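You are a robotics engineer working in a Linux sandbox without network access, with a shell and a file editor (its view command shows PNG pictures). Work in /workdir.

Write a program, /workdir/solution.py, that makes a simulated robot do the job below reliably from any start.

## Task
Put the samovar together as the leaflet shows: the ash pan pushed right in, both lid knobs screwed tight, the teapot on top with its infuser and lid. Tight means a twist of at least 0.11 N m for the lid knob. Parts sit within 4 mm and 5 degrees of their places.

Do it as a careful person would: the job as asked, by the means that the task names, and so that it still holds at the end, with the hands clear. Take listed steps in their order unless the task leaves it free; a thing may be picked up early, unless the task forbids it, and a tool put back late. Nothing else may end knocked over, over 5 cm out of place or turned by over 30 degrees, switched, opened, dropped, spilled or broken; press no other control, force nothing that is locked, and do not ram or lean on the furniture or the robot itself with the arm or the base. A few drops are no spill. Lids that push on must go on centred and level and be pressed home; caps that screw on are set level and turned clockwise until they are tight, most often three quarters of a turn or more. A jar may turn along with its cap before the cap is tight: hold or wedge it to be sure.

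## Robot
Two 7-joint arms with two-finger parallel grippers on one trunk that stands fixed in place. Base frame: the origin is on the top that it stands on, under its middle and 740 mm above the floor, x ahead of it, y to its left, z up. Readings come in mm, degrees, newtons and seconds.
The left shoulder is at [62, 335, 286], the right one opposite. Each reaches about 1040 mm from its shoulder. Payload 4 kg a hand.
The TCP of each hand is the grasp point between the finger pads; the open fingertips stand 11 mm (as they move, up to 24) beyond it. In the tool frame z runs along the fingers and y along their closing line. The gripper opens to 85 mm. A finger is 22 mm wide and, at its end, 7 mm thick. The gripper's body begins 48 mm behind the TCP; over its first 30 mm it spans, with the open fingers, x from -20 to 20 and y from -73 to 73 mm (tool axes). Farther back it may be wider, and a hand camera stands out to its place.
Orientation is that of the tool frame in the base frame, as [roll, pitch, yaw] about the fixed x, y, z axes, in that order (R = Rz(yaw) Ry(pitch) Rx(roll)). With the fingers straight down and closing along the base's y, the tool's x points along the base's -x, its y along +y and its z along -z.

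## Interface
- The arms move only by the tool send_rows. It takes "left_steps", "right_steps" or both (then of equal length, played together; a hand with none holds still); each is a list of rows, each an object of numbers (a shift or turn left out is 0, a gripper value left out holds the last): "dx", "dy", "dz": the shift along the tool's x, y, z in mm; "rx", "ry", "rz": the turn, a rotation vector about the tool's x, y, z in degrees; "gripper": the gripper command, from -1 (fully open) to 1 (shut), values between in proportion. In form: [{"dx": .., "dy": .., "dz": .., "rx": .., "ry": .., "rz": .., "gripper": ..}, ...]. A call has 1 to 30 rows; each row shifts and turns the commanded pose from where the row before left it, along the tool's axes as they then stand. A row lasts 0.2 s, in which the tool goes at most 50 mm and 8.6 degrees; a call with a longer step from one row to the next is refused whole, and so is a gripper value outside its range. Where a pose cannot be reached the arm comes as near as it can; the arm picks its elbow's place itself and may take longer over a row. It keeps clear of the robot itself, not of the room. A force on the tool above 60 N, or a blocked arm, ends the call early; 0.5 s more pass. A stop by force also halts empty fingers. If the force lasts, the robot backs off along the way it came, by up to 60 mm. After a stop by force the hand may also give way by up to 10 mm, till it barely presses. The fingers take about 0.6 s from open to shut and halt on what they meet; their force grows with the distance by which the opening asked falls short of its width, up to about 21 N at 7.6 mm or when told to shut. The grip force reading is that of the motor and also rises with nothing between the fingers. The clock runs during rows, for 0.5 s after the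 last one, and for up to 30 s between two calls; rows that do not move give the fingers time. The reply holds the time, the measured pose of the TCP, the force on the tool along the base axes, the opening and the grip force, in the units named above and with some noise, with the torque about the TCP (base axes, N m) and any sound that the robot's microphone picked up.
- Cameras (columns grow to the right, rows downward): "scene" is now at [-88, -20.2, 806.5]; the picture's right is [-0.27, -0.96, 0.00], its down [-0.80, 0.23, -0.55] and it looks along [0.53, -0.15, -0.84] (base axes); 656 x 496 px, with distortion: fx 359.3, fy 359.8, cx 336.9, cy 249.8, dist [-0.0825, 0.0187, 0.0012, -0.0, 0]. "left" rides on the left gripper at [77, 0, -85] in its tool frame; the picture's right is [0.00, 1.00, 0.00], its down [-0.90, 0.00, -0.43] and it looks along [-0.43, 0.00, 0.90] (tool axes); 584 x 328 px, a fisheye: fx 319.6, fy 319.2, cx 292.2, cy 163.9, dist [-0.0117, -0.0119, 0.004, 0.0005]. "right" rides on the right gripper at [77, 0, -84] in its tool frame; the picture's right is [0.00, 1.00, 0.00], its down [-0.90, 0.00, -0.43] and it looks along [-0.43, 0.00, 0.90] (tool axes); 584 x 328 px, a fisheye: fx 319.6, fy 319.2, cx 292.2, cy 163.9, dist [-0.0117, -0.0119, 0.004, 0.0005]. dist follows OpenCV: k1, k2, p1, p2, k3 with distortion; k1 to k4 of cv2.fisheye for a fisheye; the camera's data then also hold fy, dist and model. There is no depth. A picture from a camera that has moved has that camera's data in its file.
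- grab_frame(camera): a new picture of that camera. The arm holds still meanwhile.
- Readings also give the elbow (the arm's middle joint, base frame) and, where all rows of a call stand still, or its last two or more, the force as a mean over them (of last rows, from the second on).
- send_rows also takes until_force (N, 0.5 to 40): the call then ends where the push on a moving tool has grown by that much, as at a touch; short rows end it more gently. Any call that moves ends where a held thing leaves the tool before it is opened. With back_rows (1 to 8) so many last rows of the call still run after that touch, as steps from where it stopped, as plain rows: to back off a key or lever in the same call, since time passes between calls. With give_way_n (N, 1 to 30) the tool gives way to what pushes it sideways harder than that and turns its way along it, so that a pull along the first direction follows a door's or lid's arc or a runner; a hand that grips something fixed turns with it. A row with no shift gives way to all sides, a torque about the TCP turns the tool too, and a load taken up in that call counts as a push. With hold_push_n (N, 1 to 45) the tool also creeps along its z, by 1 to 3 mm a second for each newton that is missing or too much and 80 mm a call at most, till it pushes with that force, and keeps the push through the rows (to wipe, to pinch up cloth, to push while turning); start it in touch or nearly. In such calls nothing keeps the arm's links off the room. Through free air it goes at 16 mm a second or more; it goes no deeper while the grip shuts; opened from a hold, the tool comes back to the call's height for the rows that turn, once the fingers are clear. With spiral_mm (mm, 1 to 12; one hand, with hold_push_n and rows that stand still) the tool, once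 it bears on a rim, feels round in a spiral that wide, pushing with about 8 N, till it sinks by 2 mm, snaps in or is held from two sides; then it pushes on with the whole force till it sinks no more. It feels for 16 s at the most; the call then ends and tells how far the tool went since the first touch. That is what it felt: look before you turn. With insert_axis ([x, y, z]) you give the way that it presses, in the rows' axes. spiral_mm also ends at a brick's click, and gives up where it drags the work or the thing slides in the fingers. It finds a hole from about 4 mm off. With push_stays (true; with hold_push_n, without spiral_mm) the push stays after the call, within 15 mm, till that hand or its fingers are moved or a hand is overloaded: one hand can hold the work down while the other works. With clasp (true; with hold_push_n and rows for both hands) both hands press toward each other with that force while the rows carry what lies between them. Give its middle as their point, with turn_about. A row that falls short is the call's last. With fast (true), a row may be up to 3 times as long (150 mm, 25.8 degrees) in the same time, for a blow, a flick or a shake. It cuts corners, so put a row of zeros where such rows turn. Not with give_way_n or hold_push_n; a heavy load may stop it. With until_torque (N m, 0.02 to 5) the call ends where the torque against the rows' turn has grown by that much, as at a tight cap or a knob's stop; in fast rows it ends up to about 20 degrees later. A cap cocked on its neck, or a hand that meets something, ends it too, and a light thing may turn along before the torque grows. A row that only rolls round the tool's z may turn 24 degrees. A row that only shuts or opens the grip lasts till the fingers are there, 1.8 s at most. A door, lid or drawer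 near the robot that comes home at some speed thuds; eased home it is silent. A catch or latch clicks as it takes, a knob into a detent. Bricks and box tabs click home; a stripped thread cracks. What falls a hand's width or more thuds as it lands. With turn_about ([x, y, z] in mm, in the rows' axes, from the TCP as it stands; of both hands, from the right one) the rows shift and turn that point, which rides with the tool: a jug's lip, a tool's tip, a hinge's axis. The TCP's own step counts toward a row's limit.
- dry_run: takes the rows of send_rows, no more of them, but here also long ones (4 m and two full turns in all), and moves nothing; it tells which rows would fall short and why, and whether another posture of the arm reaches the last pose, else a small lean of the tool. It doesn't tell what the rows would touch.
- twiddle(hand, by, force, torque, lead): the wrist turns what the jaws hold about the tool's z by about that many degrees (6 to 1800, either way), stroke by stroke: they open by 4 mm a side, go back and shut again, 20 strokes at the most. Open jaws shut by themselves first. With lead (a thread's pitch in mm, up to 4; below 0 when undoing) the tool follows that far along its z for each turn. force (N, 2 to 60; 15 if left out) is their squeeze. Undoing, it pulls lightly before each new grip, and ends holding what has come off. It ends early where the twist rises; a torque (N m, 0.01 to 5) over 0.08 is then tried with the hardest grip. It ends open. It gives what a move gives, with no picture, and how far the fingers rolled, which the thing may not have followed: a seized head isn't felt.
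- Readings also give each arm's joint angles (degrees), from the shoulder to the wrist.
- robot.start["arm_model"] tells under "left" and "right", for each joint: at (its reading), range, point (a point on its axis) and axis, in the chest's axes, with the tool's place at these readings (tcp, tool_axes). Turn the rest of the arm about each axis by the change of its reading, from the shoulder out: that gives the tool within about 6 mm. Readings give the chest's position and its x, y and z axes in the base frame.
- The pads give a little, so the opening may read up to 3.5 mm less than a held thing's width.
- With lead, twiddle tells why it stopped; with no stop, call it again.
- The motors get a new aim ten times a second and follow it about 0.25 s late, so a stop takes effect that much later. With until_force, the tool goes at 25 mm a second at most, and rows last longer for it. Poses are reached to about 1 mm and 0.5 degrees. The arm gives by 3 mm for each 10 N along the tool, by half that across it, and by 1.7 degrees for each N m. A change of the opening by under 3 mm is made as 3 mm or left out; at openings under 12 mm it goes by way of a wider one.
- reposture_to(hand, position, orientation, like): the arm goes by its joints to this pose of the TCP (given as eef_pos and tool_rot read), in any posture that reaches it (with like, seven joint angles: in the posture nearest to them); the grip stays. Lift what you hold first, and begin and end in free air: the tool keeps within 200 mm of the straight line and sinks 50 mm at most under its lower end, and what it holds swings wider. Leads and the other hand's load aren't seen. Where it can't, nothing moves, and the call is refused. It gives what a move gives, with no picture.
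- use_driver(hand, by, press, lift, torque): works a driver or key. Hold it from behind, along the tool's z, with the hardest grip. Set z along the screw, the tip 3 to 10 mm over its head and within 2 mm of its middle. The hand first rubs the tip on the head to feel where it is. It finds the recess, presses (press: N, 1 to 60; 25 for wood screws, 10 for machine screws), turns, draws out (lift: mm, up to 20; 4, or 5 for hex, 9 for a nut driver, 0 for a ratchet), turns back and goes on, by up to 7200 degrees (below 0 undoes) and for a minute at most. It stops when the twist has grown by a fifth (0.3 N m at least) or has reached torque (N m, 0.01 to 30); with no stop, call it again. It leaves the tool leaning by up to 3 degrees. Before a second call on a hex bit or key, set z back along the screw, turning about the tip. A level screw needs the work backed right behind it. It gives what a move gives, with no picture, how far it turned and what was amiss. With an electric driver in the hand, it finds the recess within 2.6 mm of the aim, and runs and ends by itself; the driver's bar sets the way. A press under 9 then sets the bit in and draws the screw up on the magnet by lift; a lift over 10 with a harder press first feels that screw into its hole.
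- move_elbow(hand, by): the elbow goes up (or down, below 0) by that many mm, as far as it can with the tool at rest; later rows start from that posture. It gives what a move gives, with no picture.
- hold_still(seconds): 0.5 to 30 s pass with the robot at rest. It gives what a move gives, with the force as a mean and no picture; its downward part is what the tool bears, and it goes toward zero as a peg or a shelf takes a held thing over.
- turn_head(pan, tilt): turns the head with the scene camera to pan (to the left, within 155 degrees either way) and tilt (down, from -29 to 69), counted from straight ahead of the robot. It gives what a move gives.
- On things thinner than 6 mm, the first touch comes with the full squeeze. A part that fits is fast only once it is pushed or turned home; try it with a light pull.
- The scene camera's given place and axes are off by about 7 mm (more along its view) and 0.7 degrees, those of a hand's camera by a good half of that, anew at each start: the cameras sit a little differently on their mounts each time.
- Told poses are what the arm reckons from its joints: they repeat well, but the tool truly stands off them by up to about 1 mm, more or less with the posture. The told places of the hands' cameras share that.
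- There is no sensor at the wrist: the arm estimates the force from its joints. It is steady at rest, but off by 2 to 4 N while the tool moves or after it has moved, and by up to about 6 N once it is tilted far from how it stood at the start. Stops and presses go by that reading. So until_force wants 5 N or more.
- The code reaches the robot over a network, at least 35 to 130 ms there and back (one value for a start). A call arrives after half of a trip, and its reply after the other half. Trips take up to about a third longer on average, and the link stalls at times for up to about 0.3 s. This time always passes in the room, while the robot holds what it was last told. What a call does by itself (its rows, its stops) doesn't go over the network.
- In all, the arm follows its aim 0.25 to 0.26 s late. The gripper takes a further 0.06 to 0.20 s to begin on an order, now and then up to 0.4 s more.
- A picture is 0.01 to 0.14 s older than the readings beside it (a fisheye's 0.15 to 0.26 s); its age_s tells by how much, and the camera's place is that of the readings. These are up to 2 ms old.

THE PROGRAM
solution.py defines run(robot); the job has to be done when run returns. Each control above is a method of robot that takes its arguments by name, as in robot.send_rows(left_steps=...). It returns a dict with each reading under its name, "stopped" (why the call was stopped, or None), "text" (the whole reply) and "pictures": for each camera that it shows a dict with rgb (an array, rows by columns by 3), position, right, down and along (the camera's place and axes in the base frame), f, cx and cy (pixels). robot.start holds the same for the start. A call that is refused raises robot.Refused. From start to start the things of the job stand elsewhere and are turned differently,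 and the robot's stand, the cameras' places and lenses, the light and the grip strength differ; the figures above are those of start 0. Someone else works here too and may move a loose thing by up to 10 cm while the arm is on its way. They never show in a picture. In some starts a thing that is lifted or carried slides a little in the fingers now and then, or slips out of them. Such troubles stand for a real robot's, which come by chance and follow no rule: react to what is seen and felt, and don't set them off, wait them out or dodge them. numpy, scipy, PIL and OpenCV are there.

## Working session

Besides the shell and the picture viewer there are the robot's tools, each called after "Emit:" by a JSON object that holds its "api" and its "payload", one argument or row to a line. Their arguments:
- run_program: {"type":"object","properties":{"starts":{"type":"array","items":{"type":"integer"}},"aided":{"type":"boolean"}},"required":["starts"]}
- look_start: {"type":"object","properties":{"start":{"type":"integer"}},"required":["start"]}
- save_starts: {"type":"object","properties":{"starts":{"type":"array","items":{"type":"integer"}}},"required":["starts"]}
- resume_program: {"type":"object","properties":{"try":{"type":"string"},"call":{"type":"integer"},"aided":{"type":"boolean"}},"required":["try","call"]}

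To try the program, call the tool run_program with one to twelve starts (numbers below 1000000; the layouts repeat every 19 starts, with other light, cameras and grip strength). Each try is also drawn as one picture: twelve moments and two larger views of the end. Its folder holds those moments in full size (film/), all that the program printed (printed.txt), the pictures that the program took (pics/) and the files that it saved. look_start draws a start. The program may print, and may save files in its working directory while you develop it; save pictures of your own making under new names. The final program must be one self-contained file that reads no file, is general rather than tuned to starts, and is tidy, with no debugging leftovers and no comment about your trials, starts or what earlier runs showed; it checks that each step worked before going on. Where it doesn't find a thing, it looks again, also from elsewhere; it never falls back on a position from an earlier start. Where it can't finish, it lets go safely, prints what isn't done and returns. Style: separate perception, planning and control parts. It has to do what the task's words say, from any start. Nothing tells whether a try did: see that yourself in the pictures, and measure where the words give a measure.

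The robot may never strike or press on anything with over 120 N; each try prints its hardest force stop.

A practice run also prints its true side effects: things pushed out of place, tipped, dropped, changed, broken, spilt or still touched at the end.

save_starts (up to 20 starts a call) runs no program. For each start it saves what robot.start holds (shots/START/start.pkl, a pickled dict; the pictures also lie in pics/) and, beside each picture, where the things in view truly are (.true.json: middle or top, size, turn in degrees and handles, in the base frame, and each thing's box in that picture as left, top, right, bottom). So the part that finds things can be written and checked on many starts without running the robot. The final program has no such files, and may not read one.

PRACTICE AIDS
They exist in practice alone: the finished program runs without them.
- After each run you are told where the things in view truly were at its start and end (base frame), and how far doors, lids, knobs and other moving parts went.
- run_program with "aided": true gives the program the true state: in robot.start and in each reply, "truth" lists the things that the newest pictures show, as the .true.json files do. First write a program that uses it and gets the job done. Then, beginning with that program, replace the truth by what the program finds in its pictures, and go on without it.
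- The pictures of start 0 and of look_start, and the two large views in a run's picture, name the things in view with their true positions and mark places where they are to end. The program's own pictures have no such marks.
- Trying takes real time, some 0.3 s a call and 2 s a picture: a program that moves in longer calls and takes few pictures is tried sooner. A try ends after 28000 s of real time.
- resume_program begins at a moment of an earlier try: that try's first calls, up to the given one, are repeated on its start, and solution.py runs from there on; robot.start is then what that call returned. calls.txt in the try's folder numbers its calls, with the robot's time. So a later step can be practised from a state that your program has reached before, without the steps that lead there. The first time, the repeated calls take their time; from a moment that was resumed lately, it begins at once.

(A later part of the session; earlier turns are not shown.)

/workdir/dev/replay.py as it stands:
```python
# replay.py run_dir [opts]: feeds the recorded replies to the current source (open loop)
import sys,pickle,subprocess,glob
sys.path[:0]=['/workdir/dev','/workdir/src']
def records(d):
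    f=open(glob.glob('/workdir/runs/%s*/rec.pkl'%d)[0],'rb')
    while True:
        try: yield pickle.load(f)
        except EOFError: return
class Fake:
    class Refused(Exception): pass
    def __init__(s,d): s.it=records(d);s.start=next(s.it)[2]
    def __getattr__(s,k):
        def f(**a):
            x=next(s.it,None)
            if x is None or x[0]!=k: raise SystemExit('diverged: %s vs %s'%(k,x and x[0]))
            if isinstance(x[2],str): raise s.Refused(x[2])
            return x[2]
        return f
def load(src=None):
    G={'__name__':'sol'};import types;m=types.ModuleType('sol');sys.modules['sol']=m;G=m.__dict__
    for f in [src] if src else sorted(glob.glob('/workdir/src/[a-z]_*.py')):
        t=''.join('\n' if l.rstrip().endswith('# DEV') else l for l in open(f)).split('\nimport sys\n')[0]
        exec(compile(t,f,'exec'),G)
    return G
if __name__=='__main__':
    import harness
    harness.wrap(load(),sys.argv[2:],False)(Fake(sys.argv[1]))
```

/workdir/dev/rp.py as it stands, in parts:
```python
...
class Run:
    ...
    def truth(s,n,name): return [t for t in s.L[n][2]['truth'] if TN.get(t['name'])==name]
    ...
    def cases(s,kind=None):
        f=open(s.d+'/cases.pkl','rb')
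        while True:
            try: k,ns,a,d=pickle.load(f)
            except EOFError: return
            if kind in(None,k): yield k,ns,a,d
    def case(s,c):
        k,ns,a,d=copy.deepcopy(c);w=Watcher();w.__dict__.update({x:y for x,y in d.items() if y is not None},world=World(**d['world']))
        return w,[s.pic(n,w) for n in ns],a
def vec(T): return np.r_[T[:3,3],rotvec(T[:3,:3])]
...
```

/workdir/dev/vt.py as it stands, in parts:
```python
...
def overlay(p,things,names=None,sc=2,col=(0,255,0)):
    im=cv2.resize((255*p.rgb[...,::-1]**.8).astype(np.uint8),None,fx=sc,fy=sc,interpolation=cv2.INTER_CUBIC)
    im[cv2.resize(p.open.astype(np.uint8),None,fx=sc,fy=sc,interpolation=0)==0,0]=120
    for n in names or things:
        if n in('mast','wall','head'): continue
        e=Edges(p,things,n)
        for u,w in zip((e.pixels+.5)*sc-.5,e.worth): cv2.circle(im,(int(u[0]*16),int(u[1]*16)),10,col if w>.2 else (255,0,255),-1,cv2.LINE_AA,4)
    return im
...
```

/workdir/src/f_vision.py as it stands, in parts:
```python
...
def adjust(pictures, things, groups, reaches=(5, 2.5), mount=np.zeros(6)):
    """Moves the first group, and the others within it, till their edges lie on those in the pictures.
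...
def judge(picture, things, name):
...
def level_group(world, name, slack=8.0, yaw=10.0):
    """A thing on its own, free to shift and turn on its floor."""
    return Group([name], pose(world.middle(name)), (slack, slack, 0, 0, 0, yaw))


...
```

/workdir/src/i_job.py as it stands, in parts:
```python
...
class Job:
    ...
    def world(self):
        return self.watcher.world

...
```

```bash
cd /workdir && W=190 dev/log 053_start2015 358 424 | grep -v "STATE\|send " | head -40;  W=190 dev/log 053_start2015 464 500 | grep -v "STATE\|send " | head -20; echo; W=190 dev/log 053_start2027 435 469 | grep -v "STATE" | head -60
```

```text
[360 t796] in fingers ring [0. -0.05 -0.48 -0. 0. -0.] 0.88/0.80/0.75 op 56.4 <ring [-0.5 -0.1 -0.4] yaw - tilt 0.0/0>
[360 t796] samovar moved [0.47 -0.1 -0.09] 0.77/0.91/0.97 <boiler [-1. -1.5 -0.] yaw 0.1 tilt 0.0/0> <lid est-true [0.2 -0.4 0.] yaw 0.4 tilt 0.0/0>
[362 t798] in fingers ring [0. 0.27 -0.76 0. -0. 0.] 0.88/0.86/0.58 op 56.4 <ring [0.1 -0.3 -0.1] yaw - tilt 0.0/0>
[362 t798] samovar moved [-0.3 -0.15 -0.01] 0.70/0.91/0.95 <boiler [-1.1 -1.2 -0.] yaw 0.1 tilt 0.0/0> <lid est-true [0.2 -0.1 0.] yaw 0.7 tilt 0.0/0>
[364 t802] inserted ring short -0.2
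[369 t805] samovar moved [-0.12 0.48 0.18] 0.73/0.85/0.95 <boiler [-0.8 -1.1 -0.] yaw 0.2 tilt 0.0/0> <lid est-true [0.5 -0. 0.] yaw 0.4 tilt 0.0/0>
[369 t805] inspect ring None off [0.19 0.09 -0. 0. 0. -0.] 0.97/0.77/0.58 0.98/0.73/0.64 <ring [0.5 -0.3 0.] yaw - tilt 0.0/0>
[370 t805] TAKE teapot right seat lean 30 w 51.6 cost 27 [11. 52. -0. 64. -13. 36. 24.] [2. 26. 0. 78. -29. 85. 109.]
[376 t814] measure teapot [841.8 -119.3 35.7] 1.00/0.84/0.98 1.00/0.78/0.98 <teapot [1.8 0.7 -0.3] yaw -0.2 tilt 0.0/0>
[385 t828] in fingers teapot [1.59 0.39 -2.76 0.02 -0. -0.04] 0.84/0.67/0.97 op 50.0 <teapot [-0.7 0.9 -0.5] yaw 0.3 tilt 0.1/0>
[385 t828] samovar moved [0.34 -0.4 0.04] 0.11/0.98/0.97 <boiler [-1.2 -1.4 -0.] yaw 0.3 tilt 0.0/0> <lid est-true [0.1 -0.4 0.] yaw 0.4 tilt 0.0/0>
[387 t830] in fingers teapot [2.09 0.54 -3.62 -0.04 -0. 0.08] 0.84/0.62/0.96 op 50.0 <teapot [-0.7 1.3 0.1] yaw 0.4 tilt 0.0/0>
[387 t830] samovar moved [-0.54 0.13 -0.02] 0.15/0.99/0.99 <boiler [-1.1 -0.9 -0.] yaw 0.3 tilt 0.0/0> <lid est-true [0.3 0.2 0.] yaw 0.5 tilt 0.0/0>
[391 t835] in fingers teapot [1.85 0.52 -3.21 0. -0. -0.] 0.84/0.62/0.97 op 50.0 <teapot [-0.8 1.5 -0.3] yaw 0.5 tilt 0.1/0>
[396 t840] in fingers teapot [1.88 0.3 -3.25 -0.01 -0. 0.02] 0.84/0.62/0.96 op 50.0 <teapot [-0.3 1.6 -0.2] yaw -0.1 tilt 0.1/0>
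[401 t846] in fingers teapot [2.01 0.51 -3.49 -0.03 -0. 0.06] 0.84/0.62/0.97 op 50.0 <teapot [-1. 1.1 -0.3] yaw 0.5 tilt 0.1/0>
[406 t852] in fingers teapot [1.81 0.56 -3.13 0.02 -0. -0.04] 0.84/0.60/0.97 op 50.0 <teapot [-0.8 1.8 -0.] yaw 0.4 tilt 0.4/0>
[411 t857] in fingers teapot [1.74 0.34 -3.01 0.04 -0. -0.06] 0.84/0.61/0.97 op 50.0 <teapot [-1. 1.5 -0.3] yaw -0.0 tilt 0.1/0>
[416 t863] in fingers teapot [1.65 0.41 -2.85 0.06 -0. -0.1] 0.84/0.61/0.97 op 50.0 <teapot [-0.6 1.2 -0.2] yaw 0.5 tilt 0.1/0>
[421 t869] in fingers teapot [1.71 0.57 -2.96 -0.05 -0. 0.09] 0.84/0.62/0.97 op 50.0 <teapot [-1. 0.7 -0.1] yaw -0.0 tilt 0.1/0>
[464 t946] in fingers teapot [1.52 0.17 -2.63 -0.06 -0. 0.11] 0.84/0.66/0.98 op 50.0 <teapot [0.1 -1.5 -0.4] yaw 0.0 tilt 0.1/0>
[471 t953] measure teapot [300. 75.5 35.7] 1.00/0.86/0.98 1.00/0.79/0.98 <teapot [0. -1.5 -0.3] yaw -0.1 tilt 0.0/0>
[471 t953] LOOK AT [510.42 -158.73 194.09]
[475 t963] samovar moved [-0.8 -1.54 -0.1] 0.72/0.92/0.95 <boiler [-1.3 -0.9 -0.] yaw -0.0 tilt 0.0/0> <lid est-true [0.2 -0.2 0.] yaw 0.4 tilt 0.0/0>
[475 t963] inspect ring None off [2.08 1.17 -0. -0. -0. 0.] 0.96/0.63/0.77 0.98/0.76/0.68 <ring [-0.1 -1. 0.] yaw - tilt 0.0/0>
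[476 t963] TAKE teapot right seat lean 0 w 51.6 cost 12 [59. 31. -0. 94. 0. 55. -14.] [33. 24. 20. 74. -8. 83. -149.]
[483 t971] measure teapot [300.2 75.9 35.7] 1.00/0.39/0.96 0.98/0.80/0.96 <teapot [0.2 -1.1 -0.3] yaw 0.1 tilt 0.0/0>
[491 t986] in fingers teapot [0. -0.28 -0.21 0. 0. -0.14] 0.89/0.73/0.96 op 50.4 <teapot [0.1 -0.2 -0.6] yaw -0.1 tilt 0.1/0>
[491 t986] samovar moved [-0.06 0.39 0.58] 0.49/0.92/0.98 <boiler [-1.4 -0.9 -0.] yaw 0.6 tilt 0.0/0> <lid est-true [0.6 -0.2 0.] yaw -0.2 tilt 0.0/0>
[493 t988] in fingers teapot [0. -0.17 -0.34 0. 0. -0.22] 0.89/0.76/0.95 op 50.4 <teapot [-0.8 -0.1 -0.7] yaw 0.4 tilt 0.1/0>
[493 t988] samovar moved [0.18 -0.04 -0.2] 0.47/0.86/0.98 <boiler [-1.3 -1. -0.] yaw 0.4 tilt 0.0/0> <lid est-true [0.6 -0.3 0.] yaw -0.1 tilt 0.0/0>
[495 t992] inserted teapot short -0.4
[500 t995] samovar moved [0.18 0.26 0.05] 0.44/0.88/0.98 <boiler [-1. -1.2 -0.] yaw 0.4 tilt 0.0/0> <lid est-true [0.8 -0.5 0.] yaw 0.1 tilt 0.0/0>
[500 t995] inspect teapot None off [0.13 0.74 0. 0. 0. -0.11] 0.98/0.75/0.96 1.00/0.80/0.97 <teapot [-0.1 0.1 -0.1] yaw 0.3 tilt 0.0/0>

[435 t987] samovar moved [-0.09 0.11 0.07] 0.68/0.71/0.94 <boiler [0.9 -0.1 0.] yaw -0.0 tilt 0.0/0> <lid est-true [0.6 -0.3 0.1] yaw 0.1 tilt 0.0/0>
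[435 t987] inspect knob 2 None off [-1.08 0.01 0. 0. 0. -0.] 1.00/0.65/0.77 1.00/0.77/0.66 <knob 2 [-0.5 -0. -0.6] yaw - tilt 0.0/0>
[435 t987] LOOK AT [515.53 148.2 207.8]
[439 t996] samovar moved [0.26 -1.19 -0.23] 0.92/0.91/0.97 <boiler [1.6 -0.8 0.] yaw -0.3 tilt 0.0/0> <lid est-true [0.6 -0.9 0.1] yaw -0.0 tilt 0.0/0>
[439 t996] samovar moved [0.89 1.66 0.13] 0.91/0.86/0.98 <boiler [1.6 1. 0.] yaw -0.1 tilt 0.0/0> <lid est-true [0.4 0.3 0.1] yaw 0.2 tilt 0.0/0>
[440 t996] TAKE ring left seat lean 15 w 57.6 cost 30 [-15. 26. -22. 126. 6. 45. 154.] [12. 25. 0. 89. -16. 64. 83.]
[446 t1010] send left at [296.1 293.9 55.] err [0.5 -0.3 -0.1] F [-1.8 1.1 -1.1] op 71.6 
[447 t1010] measure ring [285.8 291.5 15.9] 1.00/0.68/0.95 1.00/0.67/0.96 <ring [0.8 0.5 -0.1] yaw - tilt 0.0/0>
[449 t1012] send left at [287.7 292.3 28.1] err [-0.4 0.2 0.1] F [-2. 1.8 0.9] op 71.6 
[455 t1021] in fingers ring [-2.45 -0.09 4.84 -0. 1.19 -0.] 0.86/0.88/0.68 op 55.9 <ring [0.6 -2.2 6.2] yaw - tilt 0.1/1>
[455 t1021] samovar moved [-0.3 -0.53 0.02] 0.63/0.86/0.97 <boiler [1.6 0.3 0.] yaw -0.1 tilt 0.0/0> <lid est-true [-0.1 -0.6 0.1] yaw 0.3 tilt 0.0/0>
[456 t1023] send left at [516.1 149.1 229.9] err [-0.1 -0.3 -0.9] F [-0.3 1.8 -0.3] op 55.9 
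[457 t1023] in fingers ring [-2.35 -0.21 4.42 -0. 1.19 -0.] 0.87/0.82/0.64 op 55.9 <ring [0.2 -2. 6.5] yaw - tilt 0.9/0>
[457 t1023] samovar moved [0.28 0.2 0.1] 0.57/0.83/0.96 <boiler [1.8 0.6 -0.] yaw -0.0 tilt 0.0/0> <lid est-true [-0.1 -0.4 0.1] yaw 0.4 tilt 0.0/0>
[458 t1024] send left at [515.9 150. 226.8] err [-0.3 0.3 -0.5] F [-0.8 0.4 -1.1] op 55.9 
[459 t1026] send left at [516.2 149.2 225.9] err [0. -0.5 14.6] F [-1.2 0.1 0.1] op 55.9 STOP
[460 t1027] send left at [516.2 149. 225.5] err [0. -0.7 14.2] F [-0.5 -0.4 -0.9] op 55.9 STOP
[461 t1027] in fingers ring [-2.35 -0.21 4.42 -0. 1.19 -0.] 0.87/0.29/0.57 op 55.9 <ring [0.3 -3. 12.1] yaw - tilt 1.5/2>
[463 t1029] send left at [517.5 149.9 227.1] err [0. 0.2 -0.2] F [-1.3 0.1 -0.9] op 55.9 
[464 t1031] send left at [517.7 149.9 225.7] err [0.2 0.2 14.4] F [-0.4 1.1 0.6] op 55.9 STOP
[465 t1032] send left at [517.5 149.9 225.6] err [0. 0.2 14.3] F [0. 1.2 0.9] op 55.9 STOP
[466 t1032] in fingers ring [-2.35 -0.21 4.42 -0. 1.19 -0.] 0.86/0.34/0.55 op 55.9 <ring [0.6 -3.2 12.2] yaw - tilt 1.1/2>
[468 t1034] send left at [515.3 149.9 226.9] err [0.4 0.2 -0.4] F [-0.2 0.9 0.] op 55.9 
[469 t1036] send left at [515.3 149.8 225.6] err [0.4 0.1 14.3] F [-1.2 1. 1.9] op 55.9 STOP
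```

```bash
cd /workdir && for r in 053_start2021 053_start2014 053_start2013 053_start2017; do echo $r; W=190 dev/log $r | grep "inspect \(insert\|ring\|teapot\|infuser\|potlid\)\|inserted \(ring\|teapot\|infuser\|potlid\)\|in fingers \(ring\|teapot\|potlid\)\|Trouble" | tail -22;  W=190 dev/log $r | grep "samovar moved" | tail -3; done
```

```text
053_start2021
[160 t337] Trouble: the samovar is not where it was
[160 t337] Trouble: the fingers did not get hold of the boiler's rim
[286 t572] inspect insert None off [0.51 0.28 -0. 0. -0. 0.] 0.79/0.86/0.92 0.83/0.84/0.87 <insert [0.2 -0. 0.2] yaw - tilt 0.0/0>
[516 t1148] in fingers ring [-0. 0.26 -0.15 0. 0. -0.] 0.90/0.64/0.77 op 58.1 <ring [-0.5 -0.4 -0.3] yaw - tilt 0.2/0>
[518 t1150] in fingers ring [-0. 0.3 -0.89 0. 0. 0.] 0.90/0.74/0.66 op 58.1 <ring [-1. 0.2 0.2] yaw - tilt 0.3/0>
[520 t1155] inserted ring short -0.1
[525 t1159] inspect ring None off [-1.48 1.66 0. 0. 0. 0.] 0.97/0.54/0.64 0.98/0.62/0.70 <ring [0. 0.3 0.1] yaw - tilt 0.0/0>
[541 t1184] in fingers teapot [-0. -0.02 -0.57 -0. 0. -0.09] 0.89/0.66/0.97 op 50.4 <teapot [0.9 1. -0.8] yaw 0.5 tilt 0.3/0>
[543 t1186] in fingers teapot [0. -0.31 0.31 0. 0. 0.06] 0.91/0.64/0.96 op 50.4 <teapot [0.7 1. -0.6] yaw 0.7 tilt 0.3/0>
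[545 t1191] inserted teapot short -0.2
[550 t1194] inspect teapot None off [-0.35 0.73 0. 0. 0. -0.26] 0.98/0.76/0.98 1.00/0.78/0.97 <teapot [-0.5 0.9 -0.] yaw 0.6 tilt 0.0/0>
[571 t1226] inserted infuser short -0.5
[576 t1230] inspect infuser None off [0.37 -0.29 -0. -0. -0. 0.] 0.93/0.72/0.94 0.96/0.68/0.93 <infuser [-0.8 0.1 0.2] yaw - tilt 0.0/0>
[592 t1255] in fingers potlid [0.12 0.19 -0.43 -0. 0. -0.] 0.56/0.60/0.96 op 14.9 <potlid [0.3 0.2 -1.2] yaw - tilt 0.3/0>
[594 t1258] in fingers potlid [0.09 0.46 -0.33 -0. 0. -0.] 0.55/0.50/0.96 op 14.9 <potlid [0.5 0.4 -1.3] yaw - tilt 0.3/0>
[596 t1263] inserted potlid short -1.8
[601 t1266] inspect potlid None off [0.93 0.38 -0. 0. -0. -0.] 0.93/0.74/0.97 1.00/0.56/0.98 <potlid [-0.3 0. 0.1] yaw - tilt 0.0/0>
[594 t1258] samovar moved [0.04 -0.26 -0.25] 0.40/0.84/0.94 <boiler [-0.1 -1.5 0.] yaw 0.5 tilt 0.0/0> <lid est-true [0. -0.7 0.] yaw 0.3 tilt 0.0/0>
[601 t1266] samovar moved [-0.68 -0.49 0.04] 0.45/0.82/0.92 <boiler [-0.3 -0.7 0.] yaw 0.5 tilt 0.0/0> <lid est-true [-0.2 0.1 0.] yaw 0.0 tilt 0.0/0>
[606 t1279] samovar moved [-0.1 0.17 -0.13] 0.48/0.72/0.90 <boiler [-0. -0.7 0.] yaw 0.4 tilt 0.0/0> <lid est-true [0. 0.1 0.] yaw -0.4 tilt 0.0/0>
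053_start2014
[179 t342] inspect insert None off [-0.22 -0.16 -0. 0. 0. -0.] 0.81/0.87/0.98 0.85/0.87/0.93 <insert [-1.3 0.5 0.2] yaw - tilt 0.0/0>
[276 t582] Trouble: the samovar is not where it was
[458 t964] in fingers ring [-0. -0.21 0.14 0. 0. 0.] 0.88/0.75/0.55 op 56.9 <ring [-1.1 0.2 0.1] yaw - tilt 0.1/0>
[460 t966] in fingers ring [-0. 0. 0. 0. 0. 0.] 0.88/0.69/0.31 op 56.9 <ring [-1.3 -0.7 -0.3] yaw - tilt 0.1/0>
[462 t970] inserted ring short 0.2
[467 t974] inspect ring None off [-0.32 -0.68 -0. 0. 0. 0.] 0.98/0.60/0.57 0.99/0.62/0.75 <ring [-1.2 -0.9 0.] yaw - tilt 0.0/0>
[484 t998] in fingers teapot [-0.1 0.06 0.37 -0.02 -0. 0.07] 0.85/0.58/0.98 op 49.9 <teapot [-0. 0.7 -0.1] yaw 0.2 tilt 0.2/0>
[486 t1001] in fingers teapot [-0.2 -0.23 0.73 0. 0. -0.01] 0.84/0.48/0.98 op 49.9 <teapot [-0.8 0.1 0.4] yaw 0.2 tilt 0.2/0>
[488 t1006] inserted teapot short 0.3
[493 t1009] inspect teapot None off [-1.19 0.51 0. 0. 0. 1.11] 0.99/0.74/0.98 1.00/0.73/0.97 <teapot [-0.5 -0.1 -0.1] yaw -0.3 tilt 0.0/0>
[515 t1042] inserted infuser short -0.5
[520 t1045] inspect infuser None off [-1.91 0.59 0. 0. 0. 0.] 1.00/0.74/0.96 1.00/0.79/0.94 <infuser [-0.6 0. 0.1] yaw - tilt 0.0/0>
[537 t1070] in fingers potlid [1.38 0.16 -1.39 -0. -0. -0.] 0.35/0.70/0.88 op 14.9 <potlid [-1.4 0.9 1.7] yaw - tilt 0.2/1>
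[539 t1072] in fingers potlid [1.59 0.22 -1.6 -0. -0. -0.] 0.35/0.65/0.88 op 14.9 <potlid [-0.6 1.4 0.9] yaw - tilt 0.2/1>
[543 t1077] in fingers potlid [2.37 0.43 -2.38 -0. -0. -0.] 0.35/0.70/0.87 op 14.9 <potlid [-0.7 1.3 1.] yaw - tilt 0.0/0>
[548 t1082] in fingers potlid [1.37 0.44 -1.38 -0. -0. -0.] 0.35/0.74/0.87 op 14.9 <potlid [-1.5 0.8 0.9] yaw - tilt 0.0/0>
[548 t1082] inserted potlid short 3.1
[553 t1086] inspect potlid None off [-0.72 2.09 0. 0. 0. 0.] 0.82/0.86/0.96 1.00/0.90/0.96 <potlid [-1.4 -0.4 0.] yaw - tilt 0.0/0>
[539 t1072] samovar moved [-1.17 1.81 -0.8] 0.06/0.87/0.86 <boiler [-2.1 -1. -0.] yaw 0.4 tilt 0.0/0> <lid est-true [-1.9 -0.2 0.] yaw -0.4 tilt 0.0/0>
[553 t1086] samovar moved [0.63 -0.15 -0.36] 0.22/0.70/0.97 <boiler [-2.5 -1.6 -0.] yaw 0.1 tilt 0.0/0> <lid est-true [-2.5 -0.6 0.] yaw -0.1 tilt 0.0/0>
[558 t1098] samovar moved [-0.33 0.64 0.85] 0.35/0.75/0.96 <boiler [-2.3 -1.4 -0.] yaw 0.9 tilt 0.0/0> <lid est-true [-1.8 -0.8 0.] yaw 1.0 tilt 0.0/0>
053_start2013
[178 t329] inspect insert None off [0.13 0.41 0. -0. -0. -0.] 0.78/0.85/1.00 0.82/0.70/0.99 <insert [-0.5 0.1 0.2] yaw - tilt 0.0/0>
[243 t448] Trouble: stopped (left hand): the held thing left the tool; the commanded pose is now the measured one
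[250 t463] Trouble: the knob 1 lies otherwise than planned
[372 t838] in fingers ring [-0.21 -0.54 0.79 -0. 0. -0.] 0.85/0.63/0.66 op 57.2 <ring [0.1 0.3 -0.2] yaw - tilt 0.2/0>
[374 t841] in fingers ring [-0.13 -0.37 0.47 -0. -0. -0.] 0.85/0.68/0.61 op 57.2 <ring [0.3 0.2 -0.2] yaw - tilt 0.1/0>
[376 t845] inserted ring short -0.1
[381 t848] inspect ring None off [-1.4 -0.74 0. -0. 0. 0.] 0.97/0.75/0.73 0.98/0.68/0.81 <ring [-0.7 0.2 0.] yaw - tilt 0.0/0>
[398 t877] in fingers teapot [0. 0.19 0.4 -0. 0. -0.04] 0.90/0.61/0.92 op 50.4 <teapot [-1. -0.4 -0.3] yaw 0.5 tilt 0.3/0>
[400 t880] in fingers teapot [0. -0.5 0.54 -0. 0. -0.18] 0.90/0.65/0.92 op 50.4 <teapot [-1. -0.1 -0.7] yaw 0.6 tilt 0.2/0>
[402 t884] inserted teapot short -0.2
[407 t887] inspect teapot None off [-1.07 -0.35 0. -0. 0. -0.04] 1.00/0.75/0.95 1.00/0.77/0.97 <teapot [-1.2 0. -0.1] yaw 0.6 tilt 0.0/0>
[428 t916] inserted infuser short -0.9
[433 t920] inspect infuser None off [-1.07 -0.63 0. -0. 0. -0.] 0.92/0.77/0.90 0.96/0.77/0.91 <infuser [-0.5 0.4 0.1] yaw - tilt 0.0/0>
[448 t938] in fingers potlid [0. -0.42 -1.42 0. 0. -0.] 0.62/0.77/0.81 op 14.8 <potlid [-0.8 0.1 -0.3] yaw - tilt 0.0/0>
[450 t940] in fingers potlid [0. -0.07 -0.83 0. 0. 0.] 0.62/0.71/0.81 op 14.8 <potlid [-0.5 -0.2 -0.4] yaw - tilt 0.0/0>
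[452 t945] inserted potlid short -0.9
[457 t948] inspect potlid None off [0.54 -0.31 -0. 0. 0. -0.] 0.97/0.79/0.94 1.00/0.80/0.94 <potlid [-0.2 0.4 0.] yaw - tilt 0.0/0>
[450 t940] samovar moved [-0.45 0.02 0.02] 0.47/0.91/0.98 <boiler [0.4 0.8 -0.] yaw -0.2 tilt 0.0/0> <lid est-true [-0.7 -0. 0.] yaw -0.2 tilt 0.0/0>
[457 t948] samovar moved [0.07 -0.69 -0.13] 0.47/0.92/0.98 <boiler [0.9 0.4 -0.] yaw -0.3 tilt 0.0/0> <lid est-true [-0.2 -0.6 0.] yaw -0.1 tilt 0.0/0>
[463 t964] samovar moved [0.13 0.62 0.3] 0.73/0.77/0.86 <boiler [0.7 0.8 -0.] yaw -0.0 tilt 0.0/0> <lid est-true [-0.4 0. 0.] yaw -0.2 tilt 0.0/0>
053_start2017
[114 t238] Trouble: stopped (right hand): the held thing left the tool; the commanded pose is now the measured one
[118 t246] Trouble: the handle lies otherwise than planned
[225 t419] inspect insert None off [-1.44 0.64 0. 0. 0. -0.] 0.78/0.84/0.98 0.82/0.76/0.94 <insert [-0.7 0.5 0.2] yaw - tilt 0.0/0>
[261 t473] Trouble: the knob is not where it was
[405 t854] in fingers ring [0. -0.1 -0.44 -0. -0. 0.] 0.91/0.82/0.75 op 58.0 <ring [-0.1 0.5 -0.5] yaw - tilt 0.2/0>
[407 t856] in fingers ring [0. 0.36 -0.43 -0. -0. -0.] 0.90/0.84/0.61 op 58.0 <ring [-0.5 0. -0.2] yaw - tilt 0.2/0>
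[409 t860] inserted ring short -0.1
[414 t863] inspect ring None off [0.5 -0.27 0. 0. -0. 0.] 0.98/0.73/0.60 1.00/0.79/0.70 <ring [-1.1 0.2 0.1] yaw - tilt 0.0/0>
[431 t888] in fingers teapot [0. -0.36 -0.42 0. 0. -0.05] 0.94/0.65/0.97 op 52.0 <teapot [-1.1 1.2 -1.1] yaw 0.2 tilt 0.2/0>
[433 t891] in fingers teapot [0. -0.04 -0.6 0. 0. -0.04] 0.94/0.71/0.96 op 52.0 <teapot [-0.7 0.6 -1.] yaw -0.3 tilt 0.1/0>
[435 t895] inserted teapot short -0.4
[440 t898] inspect teapot None off [1.16 0.14 0. 0. -0. 0.29] 1.00/0.78/0.97 1.00/0.72/0.96 <teapot [-0.6 0.8 -0.] yaw -0.2 tilt 0.0/0>
[461 t926] inserted infuser short -1.6
[466 t930] inspect infuser None off [0.9 0.21 -0. -0. -0. 0.] 0.93/0.63/0.92 0.96/0.65/0.93 <infuser [-0.1 0.1 0.2] yaw - tilt 0.0/0>
[482 t950] in fingers potlid [0. 0.14 -0.68 -0. 0. -0.] 0.59/0.74/0.91 op 14.8 <potlid [-0.5 1.4 -0.9] yaw - tilt 0.3/0>
[484 t952] in fingers potlid [0. -0.16 -0.69 -0. 0. 0.] 0.60/0.72/0.91 op 14.8 <potlid [-0.2 1.3 -0.5] yaw - tilt 0.2/0>
[486 t956] inserted potlid short -1.3
[491 t959] inspect potlid None off [0.98 -0.95 -0. -0. 0. -0.] 0.96/0.78/0.94 1.00/0.84/0.94 <potlid [-0.2 0.9 0.1] yaw - tilt 0.0/0>
[536 t1024] samovar moved [-0.01 0.07 0.14] 0.10/0.70/0.96 <boiler [0.2 0. -0.] yaw -0.1 tilt 0.0/0> <lid est-true [0.6 1.3 0.1] yaw -9.3 tilt 0.0/0>
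[538 t1026] samovar moved [-0.15 0.06 -0.04] 0.00/0.00/0.00 <boiler [0.2 0.2 -0.] yaw -0.1 tilt 0.0/0> <lid est-true [0.5 1.5 0.1] yaw -9.4 tilt 0.0/0>
[547 t1036] samovar moved [0.11 -0.51 -0.08] 0.37/0.23/0.83 <boiler [-0.1 -0.2 -0.] yaw -0.2 tilt 0.0/0> <lid est-true [0.2 1.1 0.1] yaw -9.8 tilt 0.0/0>
```

```bash
cd /workdir && W=190 dev/log 053_start2017 486 560 | grep -v "send \|STATE" | head -40
```

```text
[486 t956] inserted potlid short -1.3
[491 t959] samovar moved [-0.52 0.99 -0.29] 0.45/0.74/0.73 <boiler [-0.3 1.4 0.] yaw -0.8 tilt 0.0/0> <lid est-true [-0.3 2.3 0.1] yaw 0.2 tilt 0.0/0>
[491 t959] inspect potlid None off [0.98 -0.95 -0. -0. 0. -0.] 0.96/0.78/0.94 1.00/0.84/0.94 <potlid [-0.2 0.9 0.1] yaw - tilt 0.0/0>
[491 t959] LOOK AT [272.77 244.51 107.38]
[498 t974] samovar moved [1.36 0.03 0.64] 0.47/0.76/0.98 <boiler [0.2 0. -0.] yaw -0.2 tilt 0.0/0> <lid est-true [0.5 1.3 0.1] yaw -9.4 tilt 0.0/0>
[498 t974] inspect handle None off [3.59 -2.35 -2.18 -4.01 -5.54 -0.01] 0.97/0.65/0.96 0.98/0.77/0.94 <handle [-0.3 -0.5 -2.5] yaw -0.0 tilt 6.8/0>
[499 t974] TAKE handle right table [150. 125.] lean 0 w 29.3 cost 43 [78. 54. 23. 45. -15. 90. 68.] [79. 33. -0. 99. 0. 49. 101.]
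[506 t990] inspect handle None off [0.3 0.1 -0. -0. 0. 1.45] 0.93/0.67/0.95 0.92/0.65/0.94 <handle [-0.4 0.8 -0.2] yaw 1.2 tilt 0.0/0>
[514 t1001] in fingers handle [-0. -0.23 1.56 0. -0. 0.] 0.90/0.80/0.92 op 30.0 <handle [-1. 0.1 1.8] yaw -0.1 tilt 0.3/0>
[521 t1008] measure handle [150.1 124.5 23.5] 1.00/0.73/0.95 1.00/0.90/0.94 <handle [-0.9 0.5 -0.5] yaw -0.6 tilt 0.0/0>
[522 t1008] TAKE handle right seat lean -15 w 29.3 cost 67 [92. 33. 0. 101. 20. 49. 74.] [83. 55. 23. 49. -6. 86. 62.]
[528 t1014] measure handle [150.5 124.6 23.5] 1.00/0.73/0.97 1.00/0.85/0.97 <handle [-0.5 0.6 -0.5] yaw -0.7 tilt 0.0/0>
[536 t1024] in fingers handle [-0.04 -0.18 -0.14 0. 0. -0.] 0.88/0.74/0.88 op 30.0 <handle [-0.6 0.7 -0.6] yaw -0.0 tilt 0.2/0>
[536 t1024] samovar moved [-0.01 0.07 0.14] 0.10/0.70/0.96 <boiler [0.2 0. -0.] yaw -0.1 tilt 0.0/0> <lid est-true [0.6 1.3 0.1] yaw -9.3 tilt 0.0/0>
[538 t1026] in fingers handle [-0.06 -0.13 -0.23 0. -0. -0.] 0.88/0.68/0.87 op 30.0 <handle [-0. 0.8 -0.3] yaw -0.0 tilt 0.2/0>
[538 t1026] samovar moved [-0.15 0.06 -0.04] 0.00/0.00/0.00 <boiler [0.2 0.2 -0.] yaw -0.1 tilt 0.0/0> <lid est-true [0.5 1.5 0.1] yaw -9.4 tilt 0.0/0>
[542 t1033] inserted handle short -0.5
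[547 t1036] samovar moved [0.11 -0.51 -0.08] 0.37/0.23/0.83 <boiler [-0.1 -0.2 -0.] yaw -0.2 tilt 0.0/0> <lid est-true [0.2 1.1 0.1] yaw -9.8 tilt 0.0/0>
[547 t1036] inspect handle None off [-0.9 0.23 -0. -0. 0. 1.81] 0.89/0.62/0.94 0.90/0.62/0.93 <handle [-1.4 0.6 -0.2] yaw 1.6 tilt 0.0/0>
[550 t1046] The samovar is assembled.
[550 t1046] END real 2377 s
```

```bash
cd /workdir && cat dev/vt.py | head -40; cat > /tmp/t4.py <<'E'
from rp import *
np.set_printoptions(precision=2,suppress=True)
R=Run('053_start2017')
for c in R.cases('measure'):
    if c[1][-1]==498:
        w,ps,a=R.case(c);print(c[1],a,[p.camera for p in ps],vec(w.mounts[ps[0].camera]))
        T=w.world.things['handle'];print(vec(T),R.truth(498,'handle'))
        ims=[]
        for p in ps:
            th=adjust([p],w.world.things,[level_group(w.world,'handle',2,4)],(7,3,2))
            print(vec(th['handle']),judge(p,th,'handle'),p.eye)
            ims.append(overlay(p,w.world.things))
        cv2.imwrite('/tmp/m.png',np.vstack(ims))
E
dev/py /tmp/t4.py;  W=220 dev/log 053_start2017 0 30 | grep mount
```

```text
# vision test helpers
from tw import *
from f_vision import *
import warnings;warnings.simplefilter('ignore')
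np.set_printoptions(suppress=True,linewidth=200,precision=2)
tabs=pickle.load(open('/workdir/dev/tables.pkl','rb'))
def start(s): return pickle.load(open(f'/workdir/shots/{s}/start.pkl','rb'))
def masked(cam,data,A,q,op,tool=None,mount=np.eye(4)):
    p=Picture(cam,data,mount)
    for h in HANDS:
        b=A[h].balls(q[h],op[h])
        if h==cam:
            p.hide_balls(b[:14]);p.range[p.outline_of(fingers_shape(op[h]),tool if tool is not None else A[h].tool_pose(q[h]),5)]=0
        else: p.hide_balls(b)
    return p
def start_pic(s,cam):
    st=start(s);A=arms_of(st)
    return masked(cam,st['pictures'][cam],A,{h:np.array(st[h+'_joint angles']) for h in HANDS},{h:85. for h in HANDS})
def overlay(p,things,names=None,sc=2,col=(0,255,0)):
    im=cv2.resize((255*p.rgb[...,::-1]**.8).astype(np.uint8),None,fx=sc,fy=sc,interpolation=cv2.INTER_CUBIC)
    im[cv2.resize(p.open.astype(np.uint8),None,fx=sc,fy=sc,interpolation=0)==0,0]=120
    for n in names or things:
        if n in('mast','wall','head'): continue
        e=Edges(p,things,n)
        for u,w in zip((e.pixels+.5)*sc-.5,e.worth): cv2.circle(im,(int(u[0]*16),int(u[1]*16)),10,col if w>.2 else (255,0,255),-1,cv2.LINE_AA,4)
    return im
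def crop(p,things,n,S=300,txt=''):
    sh=SHAPES[kind_of(n)];T=things[n];e=Edges(p,things,n)
    P=p.project(apply(T,sh.hull));c=(P.max(0)+P.min(0))/2;h=(P.max(0)-P.min(0)).max()*.6+4;sc=S/2/h
    M=np.array([[sc,0,S/2-sc*c[0]],[0,sc,S/2-sc*c[1]]])
    im=cv2.warpAffine((255*p.rgb[...,::-1]**.7).astype(np.uint8),M,(S,S),flags=cv2.INTER_CUBIC)
    for u,w in zip(e.pixels@M[:,:2].T+M[:,2],e.worth): cv2.circle(im,(int(u[0]*16),int(u[1]*16)),13,(0,255,0) if w>.2 else (255,0,255),-1,cv2.LINE_AA,4)
    for i,t in enumerate(txt.split('\n')): cv2.putText(im,t,(3,13+14*i),0,.45,(0,0,0),3);cv2.putText(im,t,(3,13+14*i),0,.45,(0,255,255),1)
    return im
def sheet(ims,cols,out='/tmp/m.png'):
    H=max(i.shape[0] for i in ims);W=max(i.shape[1] for i in ims)
    ims=[cv2.copyMakeBorder(i,0,H-i.shape[0],0,W-i.shape[1],0) for i in ims];ims=ims+[ims[0]*0]*(-len(ims)%cols)
    cv2.imwrite(out,np.vstack([np.hstack(ims[i:i+cols]) for i in range(0,len(ims),cols)]))
[496, 498] ('handle',) ['right', 'right'] [ 2.6  -3.24 -1.32 -0.57  0.6  -0.03]
[282.17 233.02  66.4    0.     0.   -50.72] [{'name': 'tap handle', 'centre': [283.0, 231.0, 90.0], 'size': [16.0, 30.0, 47.0], 'yaw': -50.0, 'tilt': 0, 'foot_top_z': [66.0, 113.0]}]
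[281.6  233.04  66.4    0.     0.   -43.97] Verdict(share=0.948051948051948, edges=np.float64(0.5532631915178573), colours=np.float32(0.91281265), area=np.float64(1039.4334902872629)) [275.5  324.69 291.49]
[282.55 231.89  66.4    0.     0.   -49.1 ] Verdict(share=0.9477020602218701, edges=np.float64(0.58725806560017), colours=np.float32(0.9406669), area=np.float64(955.8281740068666)) [299.01 320.48 291.99]
[14 t36] mount left [0.08 -1.05 2.29 -0.24 -0.58 0.4] [np.float64(0.78), np.float64(0.83), np.float64(0.84), np.float64(0.84)] <boiler [-0.1 -0.7 -0.] yaw -0.2 tilt 0.0/0>
[26 t74] mount right [2.6 -3.24 -1.32 -0.57 0.6 -0.03] [np.float64(0.87), np.float64(0.87), np.float64(0.86), np.float64(0.81)] <boiler [0.2 -0.1 -0.] yaw -0.2 tilt 0.0/0>
[29 t84] mount scene [0.23 1.61 -10.01 -0.13 -0.95 0.01]
[29 t84] mount scene [-2.31 -1.87 -7.14 -0.34 -0.82 0.26]
```

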